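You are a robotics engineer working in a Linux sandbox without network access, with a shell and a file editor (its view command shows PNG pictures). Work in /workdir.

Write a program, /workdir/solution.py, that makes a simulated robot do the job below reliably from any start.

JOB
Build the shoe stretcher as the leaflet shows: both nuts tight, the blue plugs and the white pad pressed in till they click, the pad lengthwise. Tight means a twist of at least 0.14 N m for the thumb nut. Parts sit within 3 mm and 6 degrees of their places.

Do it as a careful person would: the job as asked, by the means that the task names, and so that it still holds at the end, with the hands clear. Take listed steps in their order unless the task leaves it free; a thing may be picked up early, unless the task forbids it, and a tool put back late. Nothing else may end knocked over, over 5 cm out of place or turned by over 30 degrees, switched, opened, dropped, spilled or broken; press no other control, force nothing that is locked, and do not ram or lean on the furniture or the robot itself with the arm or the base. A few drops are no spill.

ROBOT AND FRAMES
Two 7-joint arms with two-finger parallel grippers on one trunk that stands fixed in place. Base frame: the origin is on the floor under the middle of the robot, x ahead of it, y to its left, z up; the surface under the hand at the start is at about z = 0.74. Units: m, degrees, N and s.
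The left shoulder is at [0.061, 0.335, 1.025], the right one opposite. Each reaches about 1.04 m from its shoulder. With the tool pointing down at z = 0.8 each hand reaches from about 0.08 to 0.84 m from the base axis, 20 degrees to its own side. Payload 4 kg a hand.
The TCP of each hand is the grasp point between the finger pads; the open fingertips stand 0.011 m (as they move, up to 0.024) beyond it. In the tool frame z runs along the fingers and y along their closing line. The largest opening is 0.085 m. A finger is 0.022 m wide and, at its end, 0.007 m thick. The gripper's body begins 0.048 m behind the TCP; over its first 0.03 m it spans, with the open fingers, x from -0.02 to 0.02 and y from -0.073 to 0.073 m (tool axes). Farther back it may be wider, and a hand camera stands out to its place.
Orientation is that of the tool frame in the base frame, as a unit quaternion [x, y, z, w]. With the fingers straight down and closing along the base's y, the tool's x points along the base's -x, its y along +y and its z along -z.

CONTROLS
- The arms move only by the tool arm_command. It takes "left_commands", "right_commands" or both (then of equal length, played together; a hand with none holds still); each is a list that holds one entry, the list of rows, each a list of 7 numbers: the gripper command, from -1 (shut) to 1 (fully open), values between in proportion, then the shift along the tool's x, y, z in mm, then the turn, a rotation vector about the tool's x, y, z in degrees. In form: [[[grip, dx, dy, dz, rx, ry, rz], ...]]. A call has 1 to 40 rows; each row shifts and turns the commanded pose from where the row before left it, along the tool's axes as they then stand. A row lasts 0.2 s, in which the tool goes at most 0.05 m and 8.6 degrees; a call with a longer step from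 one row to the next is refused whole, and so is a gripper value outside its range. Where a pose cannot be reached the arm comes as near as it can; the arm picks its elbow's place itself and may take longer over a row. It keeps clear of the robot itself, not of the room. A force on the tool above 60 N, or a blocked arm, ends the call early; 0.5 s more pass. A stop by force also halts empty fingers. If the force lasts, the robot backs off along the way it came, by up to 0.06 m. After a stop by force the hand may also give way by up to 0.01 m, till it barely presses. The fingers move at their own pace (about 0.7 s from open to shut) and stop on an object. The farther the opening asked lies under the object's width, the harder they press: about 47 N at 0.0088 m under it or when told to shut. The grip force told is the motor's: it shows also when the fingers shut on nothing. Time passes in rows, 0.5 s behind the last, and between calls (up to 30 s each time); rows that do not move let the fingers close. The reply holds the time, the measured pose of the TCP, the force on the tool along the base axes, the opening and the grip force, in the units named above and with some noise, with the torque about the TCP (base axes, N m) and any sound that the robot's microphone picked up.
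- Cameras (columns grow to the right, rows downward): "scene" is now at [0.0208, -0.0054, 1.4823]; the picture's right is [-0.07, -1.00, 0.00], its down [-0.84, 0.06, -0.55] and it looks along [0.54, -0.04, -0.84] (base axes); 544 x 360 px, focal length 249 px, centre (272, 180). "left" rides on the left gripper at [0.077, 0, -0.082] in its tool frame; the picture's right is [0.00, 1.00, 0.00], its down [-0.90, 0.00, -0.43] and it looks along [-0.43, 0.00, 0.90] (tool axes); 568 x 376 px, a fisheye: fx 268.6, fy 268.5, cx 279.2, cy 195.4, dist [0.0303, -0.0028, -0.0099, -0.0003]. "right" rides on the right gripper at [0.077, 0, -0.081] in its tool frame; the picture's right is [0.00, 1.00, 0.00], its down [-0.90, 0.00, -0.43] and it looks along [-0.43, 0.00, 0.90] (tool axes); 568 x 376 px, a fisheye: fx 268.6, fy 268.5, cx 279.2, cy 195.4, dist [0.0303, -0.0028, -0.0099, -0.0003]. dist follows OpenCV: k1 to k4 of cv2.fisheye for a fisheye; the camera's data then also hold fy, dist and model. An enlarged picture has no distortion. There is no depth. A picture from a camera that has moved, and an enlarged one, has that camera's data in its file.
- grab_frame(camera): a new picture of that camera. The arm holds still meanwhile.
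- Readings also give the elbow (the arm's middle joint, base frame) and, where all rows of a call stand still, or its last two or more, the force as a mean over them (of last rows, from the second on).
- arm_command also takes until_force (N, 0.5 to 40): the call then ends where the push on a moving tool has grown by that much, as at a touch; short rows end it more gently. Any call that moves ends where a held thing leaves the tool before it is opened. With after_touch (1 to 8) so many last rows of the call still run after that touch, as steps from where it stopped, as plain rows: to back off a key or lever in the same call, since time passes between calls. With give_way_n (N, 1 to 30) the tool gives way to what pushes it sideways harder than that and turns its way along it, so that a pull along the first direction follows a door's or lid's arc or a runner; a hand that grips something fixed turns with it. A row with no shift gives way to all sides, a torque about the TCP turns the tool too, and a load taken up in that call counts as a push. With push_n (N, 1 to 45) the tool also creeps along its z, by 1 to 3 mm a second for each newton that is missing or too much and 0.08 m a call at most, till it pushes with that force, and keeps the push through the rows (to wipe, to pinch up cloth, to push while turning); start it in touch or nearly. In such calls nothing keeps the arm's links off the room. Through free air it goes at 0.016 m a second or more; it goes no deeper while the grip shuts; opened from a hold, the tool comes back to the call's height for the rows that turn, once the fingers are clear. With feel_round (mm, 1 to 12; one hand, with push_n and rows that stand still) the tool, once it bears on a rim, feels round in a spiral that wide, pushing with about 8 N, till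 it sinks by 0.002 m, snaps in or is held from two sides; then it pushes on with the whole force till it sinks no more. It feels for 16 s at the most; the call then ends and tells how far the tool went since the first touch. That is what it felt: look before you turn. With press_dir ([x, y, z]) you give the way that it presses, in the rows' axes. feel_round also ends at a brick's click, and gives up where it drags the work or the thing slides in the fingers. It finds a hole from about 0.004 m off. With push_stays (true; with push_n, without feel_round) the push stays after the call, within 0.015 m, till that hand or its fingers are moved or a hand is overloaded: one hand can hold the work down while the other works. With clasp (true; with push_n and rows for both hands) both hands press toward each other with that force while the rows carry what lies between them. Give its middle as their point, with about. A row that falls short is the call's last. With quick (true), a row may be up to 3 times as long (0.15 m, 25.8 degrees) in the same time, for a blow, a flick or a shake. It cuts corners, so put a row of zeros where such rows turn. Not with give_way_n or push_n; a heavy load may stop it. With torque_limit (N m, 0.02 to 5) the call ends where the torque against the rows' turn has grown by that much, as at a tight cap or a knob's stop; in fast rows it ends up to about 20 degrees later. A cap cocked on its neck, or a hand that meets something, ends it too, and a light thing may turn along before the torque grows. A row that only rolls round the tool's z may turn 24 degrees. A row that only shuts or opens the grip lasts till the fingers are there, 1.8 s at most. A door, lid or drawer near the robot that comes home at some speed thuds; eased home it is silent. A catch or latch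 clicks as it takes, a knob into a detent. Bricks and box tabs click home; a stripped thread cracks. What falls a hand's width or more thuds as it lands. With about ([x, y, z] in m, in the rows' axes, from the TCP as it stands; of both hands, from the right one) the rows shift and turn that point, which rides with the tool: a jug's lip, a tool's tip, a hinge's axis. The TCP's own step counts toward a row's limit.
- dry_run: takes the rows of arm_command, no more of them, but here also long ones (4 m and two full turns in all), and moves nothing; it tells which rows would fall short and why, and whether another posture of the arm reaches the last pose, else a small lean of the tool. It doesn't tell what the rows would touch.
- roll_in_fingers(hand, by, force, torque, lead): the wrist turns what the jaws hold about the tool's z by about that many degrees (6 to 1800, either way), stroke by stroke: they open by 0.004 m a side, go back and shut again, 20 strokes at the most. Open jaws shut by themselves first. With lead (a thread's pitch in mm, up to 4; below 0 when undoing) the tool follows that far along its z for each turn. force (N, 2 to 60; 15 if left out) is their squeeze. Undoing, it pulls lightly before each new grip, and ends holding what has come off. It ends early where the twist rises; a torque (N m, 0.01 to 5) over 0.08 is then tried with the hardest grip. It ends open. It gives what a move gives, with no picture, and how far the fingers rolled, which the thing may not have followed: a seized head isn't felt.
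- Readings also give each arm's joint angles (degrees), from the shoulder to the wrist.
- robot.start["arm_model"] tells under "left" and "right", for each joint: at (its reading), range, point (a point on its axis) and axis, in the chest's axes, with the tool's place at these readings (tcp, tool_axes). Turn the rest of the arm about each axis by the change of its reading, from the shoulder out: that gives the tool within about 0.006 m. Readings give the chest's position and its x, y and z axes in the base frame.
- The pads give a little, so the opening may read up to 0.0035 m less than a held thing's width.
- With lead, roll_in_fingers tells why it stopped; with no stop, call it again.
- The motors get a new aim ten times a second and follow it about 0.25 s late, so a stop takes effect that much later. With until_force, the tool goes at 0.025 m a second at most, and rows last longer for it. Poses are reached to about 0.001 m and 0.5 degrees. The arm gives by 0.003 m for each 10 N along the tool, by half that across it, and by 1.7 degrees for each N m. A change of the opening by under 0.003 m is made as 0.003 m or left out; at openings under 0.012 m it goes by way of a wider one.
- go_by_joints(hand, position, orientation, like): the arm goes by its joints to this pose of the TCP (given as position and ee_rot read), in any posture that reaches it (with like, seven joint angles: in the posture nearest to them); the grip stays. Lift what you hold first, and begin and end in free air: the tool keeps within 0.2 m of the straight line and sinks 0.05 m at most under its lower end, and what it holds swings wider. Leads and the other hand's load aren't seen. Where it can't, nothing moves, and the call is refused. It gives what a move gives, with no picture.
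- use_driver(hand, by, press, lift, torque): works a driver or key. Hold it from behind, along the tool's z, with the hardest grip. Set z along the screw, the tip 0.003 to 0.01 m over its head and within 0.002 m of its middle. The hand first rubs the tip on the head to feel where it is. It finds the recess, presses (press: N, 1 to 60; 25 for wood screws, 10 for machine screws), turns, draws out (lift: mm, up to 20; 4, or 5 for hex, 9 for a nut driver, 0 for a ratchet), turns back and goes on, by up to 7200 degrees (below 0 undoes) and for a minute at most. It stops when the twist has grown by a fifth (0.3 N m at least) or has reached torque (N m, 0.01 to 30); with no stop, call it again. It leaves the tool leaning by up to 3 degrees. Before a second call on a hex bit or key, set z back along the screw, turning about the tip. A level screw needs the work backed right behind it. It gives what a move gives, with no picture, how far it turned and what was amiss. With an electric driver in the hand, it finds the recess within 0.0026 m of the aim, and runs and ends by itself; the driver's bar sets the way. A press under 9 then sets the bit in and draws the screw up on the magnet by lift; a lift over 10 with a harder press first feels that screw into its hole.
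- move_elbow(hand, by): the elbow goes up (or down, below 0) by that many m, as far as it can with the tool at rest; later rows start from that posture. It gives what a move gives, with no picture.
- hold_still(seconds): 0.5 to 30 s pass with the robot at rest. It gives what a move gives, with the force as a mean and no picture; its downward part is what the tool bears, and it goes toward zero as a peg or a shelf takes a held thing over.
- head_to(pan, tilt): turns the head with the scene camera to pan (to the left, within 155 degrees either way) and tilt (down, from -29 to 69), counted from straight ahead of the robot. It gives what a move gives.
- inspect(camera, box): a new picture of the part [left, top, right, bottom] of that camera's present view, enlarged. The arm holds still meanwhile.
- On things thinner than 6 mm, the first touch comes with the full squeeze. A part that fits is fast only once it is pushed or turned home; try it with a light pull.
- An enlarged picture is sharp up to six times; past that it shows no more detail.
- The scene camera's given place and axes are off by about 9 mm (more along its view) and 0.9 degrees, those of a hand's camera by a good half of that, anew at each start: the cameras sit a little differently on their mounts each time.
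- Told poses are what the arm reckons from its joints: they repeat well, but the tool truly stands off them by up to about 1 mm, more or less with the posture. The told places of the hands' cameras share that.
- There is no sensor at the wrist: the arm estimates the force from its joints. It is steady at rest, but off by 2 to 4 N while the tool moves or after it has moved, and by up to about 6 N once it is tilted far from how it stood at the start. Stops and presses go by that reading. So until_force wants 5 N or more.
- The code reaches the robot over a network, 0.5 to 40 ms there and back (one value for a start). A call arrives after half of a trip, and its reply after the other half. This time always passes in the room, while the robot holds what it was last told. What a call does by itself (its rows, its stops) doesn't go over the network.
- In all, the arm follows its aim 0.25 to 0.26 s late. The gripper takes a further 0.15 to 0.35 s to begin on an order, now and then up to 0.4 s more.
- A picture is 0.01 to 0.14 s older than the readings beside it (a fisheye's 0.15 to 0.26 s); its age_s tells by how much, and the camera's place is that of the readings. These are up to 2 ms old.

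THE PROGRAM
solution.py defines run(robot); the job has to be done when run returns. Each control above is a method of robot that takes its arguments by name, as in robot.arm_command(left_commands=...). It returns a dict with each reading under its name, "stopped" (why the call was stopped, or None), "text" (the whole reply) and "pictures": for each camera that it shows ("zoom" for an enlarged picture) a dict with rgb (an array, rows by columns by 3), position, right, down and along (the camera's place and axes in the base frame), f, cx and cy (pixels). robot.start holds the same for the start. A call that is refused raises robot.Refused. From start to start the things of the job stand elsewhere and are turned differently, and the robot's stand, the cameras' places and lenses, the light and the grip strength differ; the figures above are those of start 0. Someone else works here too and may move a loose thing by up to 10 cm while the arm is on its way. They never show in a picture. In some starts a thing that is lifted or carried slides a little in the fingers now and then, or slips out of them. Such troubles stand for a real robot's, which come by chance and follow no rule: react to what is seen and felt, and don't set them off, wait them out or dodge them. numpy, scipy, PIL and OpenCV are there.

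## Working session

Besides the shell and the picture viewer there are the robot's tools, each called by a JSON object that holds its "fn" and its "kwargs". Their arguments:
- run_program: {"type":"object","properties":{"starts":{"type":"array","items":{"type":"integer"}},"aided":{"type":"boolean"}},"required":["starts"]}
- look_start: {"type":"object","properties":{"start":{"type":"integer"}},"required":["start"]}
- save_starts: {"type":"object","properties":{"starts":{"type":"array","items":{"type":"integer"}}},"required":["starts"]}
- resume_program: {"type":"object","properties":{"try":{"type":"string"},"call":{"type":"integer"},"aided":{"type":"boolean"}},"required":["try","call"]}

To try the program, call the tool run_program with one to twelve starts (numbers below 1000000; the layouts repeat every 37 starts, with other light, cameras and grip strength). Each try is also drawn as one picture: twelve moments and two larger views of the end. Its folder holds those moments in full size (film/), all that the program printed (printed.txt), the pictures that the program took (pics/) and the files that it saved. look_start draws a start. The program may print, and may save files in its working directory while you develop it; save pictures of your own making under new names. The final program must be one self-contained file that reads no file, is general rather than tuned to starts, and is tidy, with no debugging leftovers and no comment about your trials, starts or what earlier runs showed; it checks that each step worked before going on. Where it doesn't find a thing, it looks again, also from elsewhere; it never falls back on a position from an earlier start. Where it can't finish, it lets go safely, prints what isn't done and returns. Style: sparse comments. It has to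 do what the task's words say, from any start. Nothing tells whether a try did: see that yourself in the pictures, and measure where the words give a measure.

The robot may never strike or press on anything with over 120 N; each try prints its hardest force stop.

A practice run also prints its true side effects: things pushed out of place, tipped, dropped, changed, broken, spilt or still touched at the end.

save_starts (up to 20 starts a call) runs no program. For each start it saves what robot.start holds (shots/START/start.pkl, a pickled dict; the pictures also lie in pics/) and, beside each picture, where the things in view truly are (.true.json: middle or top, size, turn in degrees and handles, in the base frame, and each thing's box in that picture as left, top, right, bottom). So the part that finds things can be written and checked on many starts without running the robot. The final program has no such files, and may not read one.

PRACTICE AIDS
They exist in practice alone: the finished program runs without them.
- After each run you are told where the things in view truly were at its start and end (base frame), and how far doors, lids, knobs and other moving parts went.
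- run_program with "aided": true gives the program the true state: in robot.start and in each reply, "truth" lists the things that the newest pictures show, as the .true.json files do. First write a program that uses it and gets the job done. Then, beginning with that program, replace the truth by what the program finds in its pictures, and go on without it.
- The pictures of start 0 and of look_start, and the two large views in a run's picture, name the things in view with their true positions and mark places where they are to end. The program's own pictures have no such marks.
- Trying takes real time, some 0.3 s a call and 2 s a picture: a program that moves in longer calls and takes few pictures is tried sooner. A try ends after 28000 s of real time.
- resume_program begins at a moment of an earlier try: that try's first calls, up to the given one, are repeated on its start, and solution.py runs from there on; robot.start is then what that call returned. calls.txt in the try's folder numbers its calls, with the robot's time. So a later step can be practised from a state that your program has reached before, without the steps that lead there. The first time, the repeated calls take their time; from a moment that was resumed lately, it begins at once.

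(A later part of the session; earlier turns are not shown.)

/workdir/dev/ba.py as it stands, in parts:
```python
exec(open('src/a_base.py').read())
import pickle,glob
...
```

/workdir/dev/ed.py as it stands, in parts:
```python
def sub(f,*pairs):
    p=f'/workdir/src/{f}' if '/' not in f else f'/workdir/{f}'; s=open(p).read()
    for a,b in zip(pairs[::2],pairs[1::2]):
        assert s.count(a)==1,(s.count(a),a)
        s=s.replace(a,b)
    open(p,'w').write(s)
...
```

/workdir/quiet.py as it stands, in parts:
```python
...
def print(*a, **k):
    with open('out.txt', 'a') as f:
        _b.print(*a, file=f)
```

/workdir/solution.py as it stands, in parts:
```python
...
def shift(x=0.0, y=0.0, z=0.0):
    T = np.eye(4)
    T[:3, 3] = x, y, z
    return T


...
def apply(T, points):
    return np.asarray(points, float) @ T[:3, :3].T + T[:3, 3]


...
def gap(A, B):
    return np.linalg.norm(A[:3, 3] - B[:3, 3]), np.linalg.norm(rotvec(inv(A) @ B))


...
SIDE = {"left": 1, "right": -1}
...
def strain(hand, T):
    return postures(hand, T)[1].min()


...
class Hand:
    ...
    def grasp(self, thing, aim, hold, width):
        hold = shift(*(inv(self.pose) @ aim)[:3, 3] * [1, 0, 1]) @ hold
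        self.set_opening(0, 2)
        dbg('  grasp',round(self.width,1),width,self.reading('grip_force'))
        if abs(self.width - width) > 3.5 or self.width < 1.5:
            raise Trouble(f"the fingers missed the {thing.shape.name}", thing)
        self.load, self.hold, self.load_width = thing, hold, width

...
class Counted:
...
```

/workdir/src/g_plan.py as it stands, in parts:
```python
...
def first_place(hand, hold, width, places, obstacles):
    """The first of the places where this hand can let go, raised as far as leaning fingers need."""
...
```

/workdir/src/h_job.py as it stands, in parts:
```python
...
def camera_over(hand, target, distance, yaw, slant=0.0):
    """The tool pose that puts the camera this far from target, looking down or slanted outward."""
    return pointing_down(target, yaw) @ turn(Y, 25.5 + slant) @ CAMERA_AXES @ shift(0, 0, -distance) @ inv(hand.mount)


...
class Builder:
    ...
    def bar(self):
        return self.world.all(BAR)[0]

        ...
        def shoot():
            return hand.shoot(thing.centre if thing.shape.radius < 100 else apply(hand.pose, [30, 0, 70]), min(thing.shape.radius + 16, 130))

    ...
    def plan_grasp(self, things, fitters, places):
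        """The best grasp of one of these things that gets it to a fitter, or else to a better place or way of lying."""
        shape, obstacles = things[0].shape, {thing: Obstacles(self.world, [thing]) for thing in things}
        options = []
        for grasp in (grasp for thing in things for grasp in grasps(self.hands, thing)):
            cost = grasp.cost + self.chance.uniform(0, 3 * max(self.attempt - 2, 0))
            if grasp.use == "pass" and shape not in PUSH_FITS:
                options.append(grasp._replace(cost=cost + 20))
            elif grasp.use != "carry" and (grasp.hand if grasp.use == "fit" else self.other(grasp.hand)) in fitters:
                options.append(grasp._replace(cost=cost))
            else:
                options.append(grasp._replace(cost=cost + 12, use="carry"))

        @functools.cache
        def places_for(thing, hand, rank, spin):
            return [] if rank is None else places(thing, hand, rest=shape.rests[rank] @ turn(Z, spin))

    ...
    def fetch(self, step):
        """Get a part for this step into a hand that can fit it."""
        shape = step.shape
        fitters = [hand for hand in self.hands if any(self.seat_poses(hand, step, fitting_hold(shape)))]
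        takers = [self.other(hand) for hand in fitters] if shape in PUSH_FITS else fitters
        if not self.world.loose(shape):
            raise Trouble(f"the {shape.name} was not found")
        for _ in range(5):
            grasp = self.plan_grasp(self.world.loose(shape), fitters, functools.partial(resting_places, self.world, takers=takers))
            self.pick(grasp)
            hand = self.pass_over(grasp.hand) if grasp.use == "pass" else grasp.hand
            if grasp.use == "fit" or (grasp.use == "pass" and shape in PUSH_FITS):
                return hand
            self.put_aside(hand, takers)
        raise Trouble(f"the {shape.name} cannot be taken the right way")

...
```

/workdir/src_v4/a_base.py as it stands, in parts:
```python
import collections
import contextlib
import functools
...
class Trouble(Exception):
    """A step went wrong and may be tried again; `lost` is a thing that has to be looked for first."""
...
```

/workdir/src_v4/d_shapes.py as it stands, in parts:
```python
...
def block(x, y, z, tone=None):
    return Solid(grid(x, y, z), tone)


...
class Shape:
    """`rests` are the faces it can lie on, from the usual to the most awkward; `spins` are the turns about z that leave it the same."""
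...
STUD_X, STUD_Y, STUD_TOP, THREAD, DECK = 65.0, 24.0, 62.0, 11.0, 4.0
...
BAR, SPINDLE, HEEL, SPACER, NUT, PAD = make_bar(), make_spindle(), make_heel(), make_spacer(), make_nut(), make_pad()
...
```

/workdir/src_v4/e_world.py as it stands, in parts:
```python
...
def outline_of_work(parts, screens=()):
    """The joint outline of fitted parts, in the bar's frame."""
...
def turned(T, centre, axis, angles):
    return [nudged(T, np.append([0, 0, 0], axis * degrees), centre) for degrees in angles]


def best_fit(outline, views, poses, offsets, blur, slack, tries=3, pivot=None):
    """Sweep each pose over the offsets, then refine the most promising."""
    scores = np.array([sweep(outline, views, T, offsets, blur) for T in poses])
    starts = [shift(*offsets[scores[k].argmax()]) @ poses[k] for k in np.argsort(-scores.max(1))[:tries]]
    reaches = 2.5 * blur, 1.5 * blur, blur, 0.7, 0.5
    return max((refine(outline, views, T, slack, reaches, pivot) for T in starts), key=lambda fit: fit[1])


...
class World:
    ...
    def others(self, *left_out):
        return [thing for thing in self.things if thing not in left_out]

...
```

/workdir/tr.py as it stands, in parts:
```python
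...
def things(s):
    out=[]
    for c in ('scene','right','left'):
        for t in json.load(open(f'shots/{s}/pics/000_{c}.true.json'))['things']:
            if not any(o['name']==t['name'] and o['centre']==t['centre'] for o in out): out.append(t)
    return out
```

```bash
cd /workdir; cat > /tmp/q.py <<'E'
import sys; sys.path.insert(0,'/workdir'); from tr import things
import collections
z=collections.defaultdict(lambda:collections.defaultdict(list))
for s in range(20):
    for o in things(s): z[o['name']][round(o['centre'][2],3)].append(s)
for n,d in z.items(): print(n,{k:(v if len(v)<8 else len(v)) for k,v in d.items()})
E
python3 /tmp/q.py
cat > /tmp/e.py <<'E'
exec(open('/workdir/dev/ed.py').read())
sub('h_job.py','''            raise Trouble(f"the {shape.name} was not found")
''','''            raise Trouble(f"the {shape.name} was not found")
        if not fitters:
            raise Trouble(f"the place for the {shape.name} is out of reach", self.bar)
''')
sub('a_base.py','import collections\n','''"""Builds the shoe stretcher.

The hand cameras find the parts by fitting their outlines. The bar is put where both hands reach it, and the other
parts are fitted in the leaflet's order, each one checked by sight, touch or sound before the next.
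"""
import collections
''')
E
python3 /tmp/e.py
cat > final.sh <<'E'
#!/bin/bash
cd /workdir; cat src/*.py | grep -vE '^\s*(dbg|state|heard|checkpoint)\(' | sed 's/Builder(Counted(robot))/Builder(robot)/' | python3 -c "
import sys,re
s=sys.stdin.read().rstrip()+'\n'
s=re.sub(r'\n+(# -{20,})',r'\n\n\n\1',s)
sys.stdout.write(s)" > solution.py
python3 -m py_compile solution.py && wc -l solution.py && python3 dev/lint.py u
E
chmod +x final.sh; ./final.sh; awk 'length>140{print FILENAME":"FNR": "length}' solution.py | wc -l; awk 'length>130' solution.py | wc -l;  awk 'length>120' solution.py | wc -l; grep -nE "dbg|_N\[|_CALLS|\.n\b|open\(|pickle|truth" solution.py; awk 'length>140{print FNR": "$0}' solution.py
```

```text
stretcher bar {0.771: 20}
stretcher spindle {0.76: 20}
left toe half {0.757: 20}
right toe half {0.757: 20}
heel block {0.763: 20}
link plate {0.742: 19, 0.752: [5]}
spacer ring {0.744: 40}
thumb nut {0.746: 40}
pressure plug {0.748: 59}
instep pad {0.752: 20}
leaflet {0.873: [8, 13]}
1971 solution.py
unused ['TOE_SEATS', 'run', 'side'] []
12
39
88
451:     return Shape("stretcher bar", "any white", [block((-135, 51), (-20, 20), (0, DECK)), block((51, 135), (-34, 34), (0, DECK))] + pins + forks,
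579:     """In sunlight a pale thing has the table's colour; it then shows only as "white" or as a "speck" on its surroundings, a dark one as a "stain"."""
1037: SPARE_GRIPS = {SPINDLE: [Grip((x, 0, 0), Y, 8, 6) for x in (-55, 10, 45)], HEEL: [Grip((-2.5, 0, 22), X, 58, 6), Grip((0, 0, 23), Z, 46, 5)],
1145:                 cost = max(strain(hand.name, T), strain(hand.name, shift(0, 0, 110) @ T)) + abs(lean) / 8 + abs(tilt) / 1.5 + 5 * (on_stem and not true)
1288:         for place, height, lean, bearing, roll in itertools.product((spot, middle), (90, 150), (0, 25, 45, 65, 90), (0, -25, 25), range(0, 360, 45)):
1325:         options.append((min(worst - 15, 8 - 3 * awkward) if awkward else worst, up + [A] * (len(up) > 1) + over + [B] * (len(down) > 1) + down))
1343: OFFERS = [(0, 0)] + [(x * sign, y * sign) for x, y in ((1.3, 0), (0.7, 1.2), (-0.7, 1.2), (2.6, 0), (2, 1.2), (-2, 1.2)) for sign in (1, -1)]
1448:         options = [(strain(hand.name, T) + abs(slant) / 5 + gap(hand.pose, T)[0] / 100 - target[1] * SIDE[hand.name] / 50 + off / 10, hand, T)
1483:             return hand.shoot(thing.centre if thing.shape.radius < 100 else apply(hand.pose, [30, 0, 70]), min(thing.shape.radius + 16, 130))
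1518:         T, share = best_fit(outline_of_work(parts, self.world.others(*parts)), [view], turned(self.bar.pose, target, Z, (-3, -1.5, 0, 1.5, 3)),
1533:         low, high = (best_fit(outline, [view], [shift(0, 0, z) @ thing.pose for z in heights], np.zeros((1, 3)), 1, (0.3, 0.3, 0.5, 0.3, 0.3, 1.5))
1614:                 place = first_place(grasp.hand, grasp.hold, grasp.width, places_for(grasp.thing, grasp.hand, rank, spin), obstacles[grasp.thing])
```

```bash
cd /workdir; cat > /tmp/e.py <<'E'
exec(open('/workdir/dev/ed.py').read())
sub('d_shapes.py','''    return Shape("stretcher bar", "any white", [block((-135, 51), (-20, 20), (0, DECK)), block((51, 135), (-34, 34), (0, DECK))] + pins + forks,''',
'''    deck = [block((-135, 51), (-20, 20), (0, DECK)), block((51, 135), (-34, 34), (0, DECK))]
    return Shape("stretcher bar", "any white", deck + pins + forks,''')
sub('e_world.py','''"""In sunlight a pale thing has the table's colour; it then shows only as "white" or as a "speck" on its surroundings, a dark one as a "stain"."""''',
'''"""Sunlight washes the colours out; things then show only as "white", or as a "speck" or "stain" on their surroundings."""''')
sub('g_plan.py','''for x in (-55, 10, 45)], HEEL: [''','''for x in (-55, 10, 45)],
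               HEEL: [''',
''' + abs(lean) / 8 + abs(tilt) / 1.5 + 5 * (on_stem and not true)''','''
                cost += abs(lean) / 8 + abs(tilt) / 1.5 + 5 * (on_stem and not true)''',
'''        for place, height, lean, bearing, roll in itertools.product((spot, middle), (90, 150), (0, 25, 45, 65, 90), (0, -25, 25), range(0, 360, 45)):
''','''        ways = itertools.product((spot, middle), (90, 150), (0, 25, 45, 65, 90), (0, -25, 25), range(0, 360, 45))
        for place, height, lean, bearing, roll in ways:
''',
'''        options.append((min(worst - 15, 8 - 3 * awkward) if awkward else worst, up + [A] * (len(up) > 1) + over + [B] * (len(down) > 1) + down))
''','''        poses = up + [A] * (len(up) > 1) + over + [B] * (len(down) > 1) + down
        options.append((min(worst - 15, 8 - 3 * awkward) if awkward else worst, poses))
''')
sub('h_job.py','''(2, 1.2), (-2, 1.2)) for sign in (1, -1)]''','''(2, 1.2), (-2, 1.2))
                     for sign in (1, -1)]''',
'''        options = [(strain(hand.name, T) + abs(slant) / 5 + gap(hand.pose, T)[0] / 100 - target[1] * SIDE[hand.name] / 50 + off / 10, hand, T)
                   for hand, off, yaw, slant in itertools.product(self.hands, (0, 90, 180), (0, 30, -30), (-30, -15, 0, 15, 30))
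                   for T in [camera_over(hand, target + aside + inward * off, 380, yaw, slant)]]
''','''        options = []
        for hand, off, yaw, slant in itertools.product(self.hands, (0, 90, 180), (0, 30, -30), (-30, -15, 0, 15, 30)):
            T = camera_over(hand, target + aside + inward * off, 380, yaw, slant)
            cost = abs(slant) / 5 + off / 10 + gap(hand.pose, T)[0] / 100 - target[1] * SIDE[hand.name] / 50
            options.append((cost + strain(hand.name, T), hand, T))
''',
'''            return hand.shoot(thing.centre if thing.shape.radius < 100 else apply(hand.pose, [30, 0, 70]), min(thing.shape.radius + 16, 130))
''','''            target = thing.centre if thing.shape.radius < 100 else apply(hand.pose, [30, 0, 70])
            return hand.shoot(target, min(thing.shape.radius + 16, 130))
''',
'''        T, share = best_fit(outline_of_work(parts, self.world.others(*parts)), [view], turned(self.bar.pose, target, Z, (-3, -1.5, 0, 1.5, 3)),
''','''        outline = outline_of_work(parts, self.world.others(*parts))
        T, share = best_fit(outline, [view], turned(self.bar.pose, target, Z, (-3, -1.5, 0, 1.5, 3)),
''',
'''        low, high = (best_fit(outline, [view], [shift(0, 0, z) @ thing.pose for z in heights], np.zeros((1, 3)), 1, (0.3, 0.3, 0.5, 0.3, 0.3, 1.5))
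''','''        slack = 0.3, 0.3, 0.5, 0.3, 0.3, 1.5
        low, high = (best_fit(outline, [view], [shift(0, 0, z) @ thing.pose for z in heights], np.zeros((1, 3)), 1, slack)
''',
'''                place = first_place(grasp.hand, grasp.hold, grasp.width, places_for(grasp.thing, grasp.hand, rank, spin), obstacles[grasp.thing])
''','''                free = places_for(grasp.thing, grasp.hand, rank, spin)
                place = first_place(grasp.hand, grasp.hold, grasp.width, free, obstacles[grasp.thing])
''')
E
python3 /tmp/e.py; ./build.sh dev/rec.py; (timeout 500 python3 dev/mock.py 2 3 4 5 > /tmp/a.txt 2>&1 & DROP=0.006 timeout 500 python3 dev/mock.py 6 7 8 > /tmp/b.txt 2>&1; wait); cut -c1-200 /tmp/a.txt /tmp/b.txt; ./final.sh; rm -rf src_v5; cp -r src src_v5; cp solution.py final_v1.py
```

```text
2077 solution.py
The shoe stretcher is built.
2 52s calls 342 rows 3238 pics 89 fitted 13 []
The shoe stretcher is built.
3 55s calls 342 rows 3306 pics 92 fitted 13 []
The shoe stretcher is built.
4 53s calls 366 rows 3304 pics 94 fitted 13 []
The shoe stretcher is built.
5 93s calls 364 rows 3444 pics 98 fitted 13 []
The shoe stretcher is built.
6 53s calls 346 rows 3165 pics 89 fitted 13 []
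Gave up: the stretcher spindle was not found. Not fitted: stretcher spindle, heel block, left toe half, right toe half, spacer ring, spacer ring, link plate, thumb nut, thumb nut, pressure plug, press
7 154s calls 264 rows 2346 pics 171 fitted 0 []
The shoe stretcher is built.
8 89s calls 381 rows 3561 pics 104 fitted 13 ['dropped left toe half', 'dropped pressure plug', 'dropped instep pad']
1983 solution.py
unused ['TOE_SEATS', 'run', 'side'] []
```

```bash
cd /workdir && ls && cmp solution.py final_v1.py && echo same; tail -40 /tmp/mock/7/out.txt
```

```text
__pycache__
build.sh
dev
dev0.py
exp_base.py
final.sh
final_v1.py
log.sh
mont.py
pics
quiet.py
resume.sh
runs
shots
solution.py
src
src_v1
src_v2
src_v3
src_v4
src_v5
start0
tr.py
v
same
confirm pressure plug [160, 162, 163] [-0.0, -0.0, -0.0, 0.0, -0.0, 1.5] 1.0
  as thought 1.0
confirm pressure plug [161, 162, 163] [-0.0, 0.0, -0.0, -0.0, 0.0, -0.1] 1.0
  as thought 1.0
confirm pressure plug [160] [-0.0, -0.1, -0.0, -0.0, -0.0, -0.1] 1.0
  as thought 0.69
confirm spacer ring [156] [-0.0, 0.1, 0.0, -0.0, 0.0, 0.3] 0.69
searched; missing ['stretcher spindle']
!! TROUBLE 19 the stretcher spindle was not found 413
   travel left [-0.0, -0.0, -0.0, 0.0, 0.0, 0.0] [-26.  28. -19.  89.  10.  64.   5.] [-26.  28. -19.  89.  10.  64.   5.]
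   travel right [0.0, 0.0, -0.0, -0.0, -0.0, -0.0] [-26.  28. -19.  89.  10.  64.   5.] [-26.  28. -19.  89.  10.  64.   5.]
find_work 165 [0.2, 0.2, 0.1, -0.0, 0.0, 0.0] 0.88
  as thought 1.0
confirm left toe half [168, 169] [0.1, -0.2, -0.0, -0.0, -0.0, -0.0] 1.0
  as thought 1.0
confirm right toe half [170, 171] [-0.0, -0.0, -0.0, -0.0, -0.0, -0.1] 1.0
  as thought 1.0
confirm heel block [166, 170] [0.0, 0.1, -0.0, 0.0, -0.0, -0.4] 1.0
  as thought 1.0
confirm link plate [164, 167] [-0.0, -0.1, -0.0, -0.0, -0.0, -0.2] 1.0
  as thought 1.0
confirm instep pad [165, 169, 170] [0.9, 0.7, 0.0, 0.0, -0.0, -5.9] 1.0
  as thought 0.87
confirm thumb nut [166, 167] [-0.1, 0.1, 0.0, -0.0, 0.0, 0.0] 0.87
  as thought 0.89
confirm thumb nut [164, 166, 167] [0.0, -0.0, 0.0, 0.0, 0.0, 0.0] 0.89
  as thought 0.81
confirm spacer ring [164] [-0.3, -0.0, 0.0, -0.0, -0.0, 0.0] 0.81
  as thought 1.0
confirm pressure plug [168, 170, 171] [-0.0, -0.0, 0.0, -0.0, 0.0, -0.4] 1.0
  as thought 1.0
confirm pressure plug [169, 170, 171] [-0.1, 0.0, -0.0, 0.0, -0.0, -0.4] 1.0
  as thought 1.0
confirm pressure plug [168, 171] [0.1, 0.1, 0.0, 0.0, 0.0, 0.0] 1.0
  as thought 0.96
confirm spacer ring [164] [-0.1, -0.3, -0.0, 0.0, -0.0, 2.2] 0.96
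searched; missing ['stretcher spindle']
!! TROUBLE 20 the stretcher spindle was not found 433
   travel left [-0.0, -0.0, -0.0, 0.0, 0.0, 0.0] [-26.  28. -19.  89.  10.  64.   5.] [-26.  28. -19.  89.  10.  64.   5.]
   travel right [0.0, 0.0, 0.0, -0.0, -0.0, -0.0] [-26.  28. -19.  89.  10.  64.   5.] [-26.  28. -19.  89.  10.  64.   5.]
```

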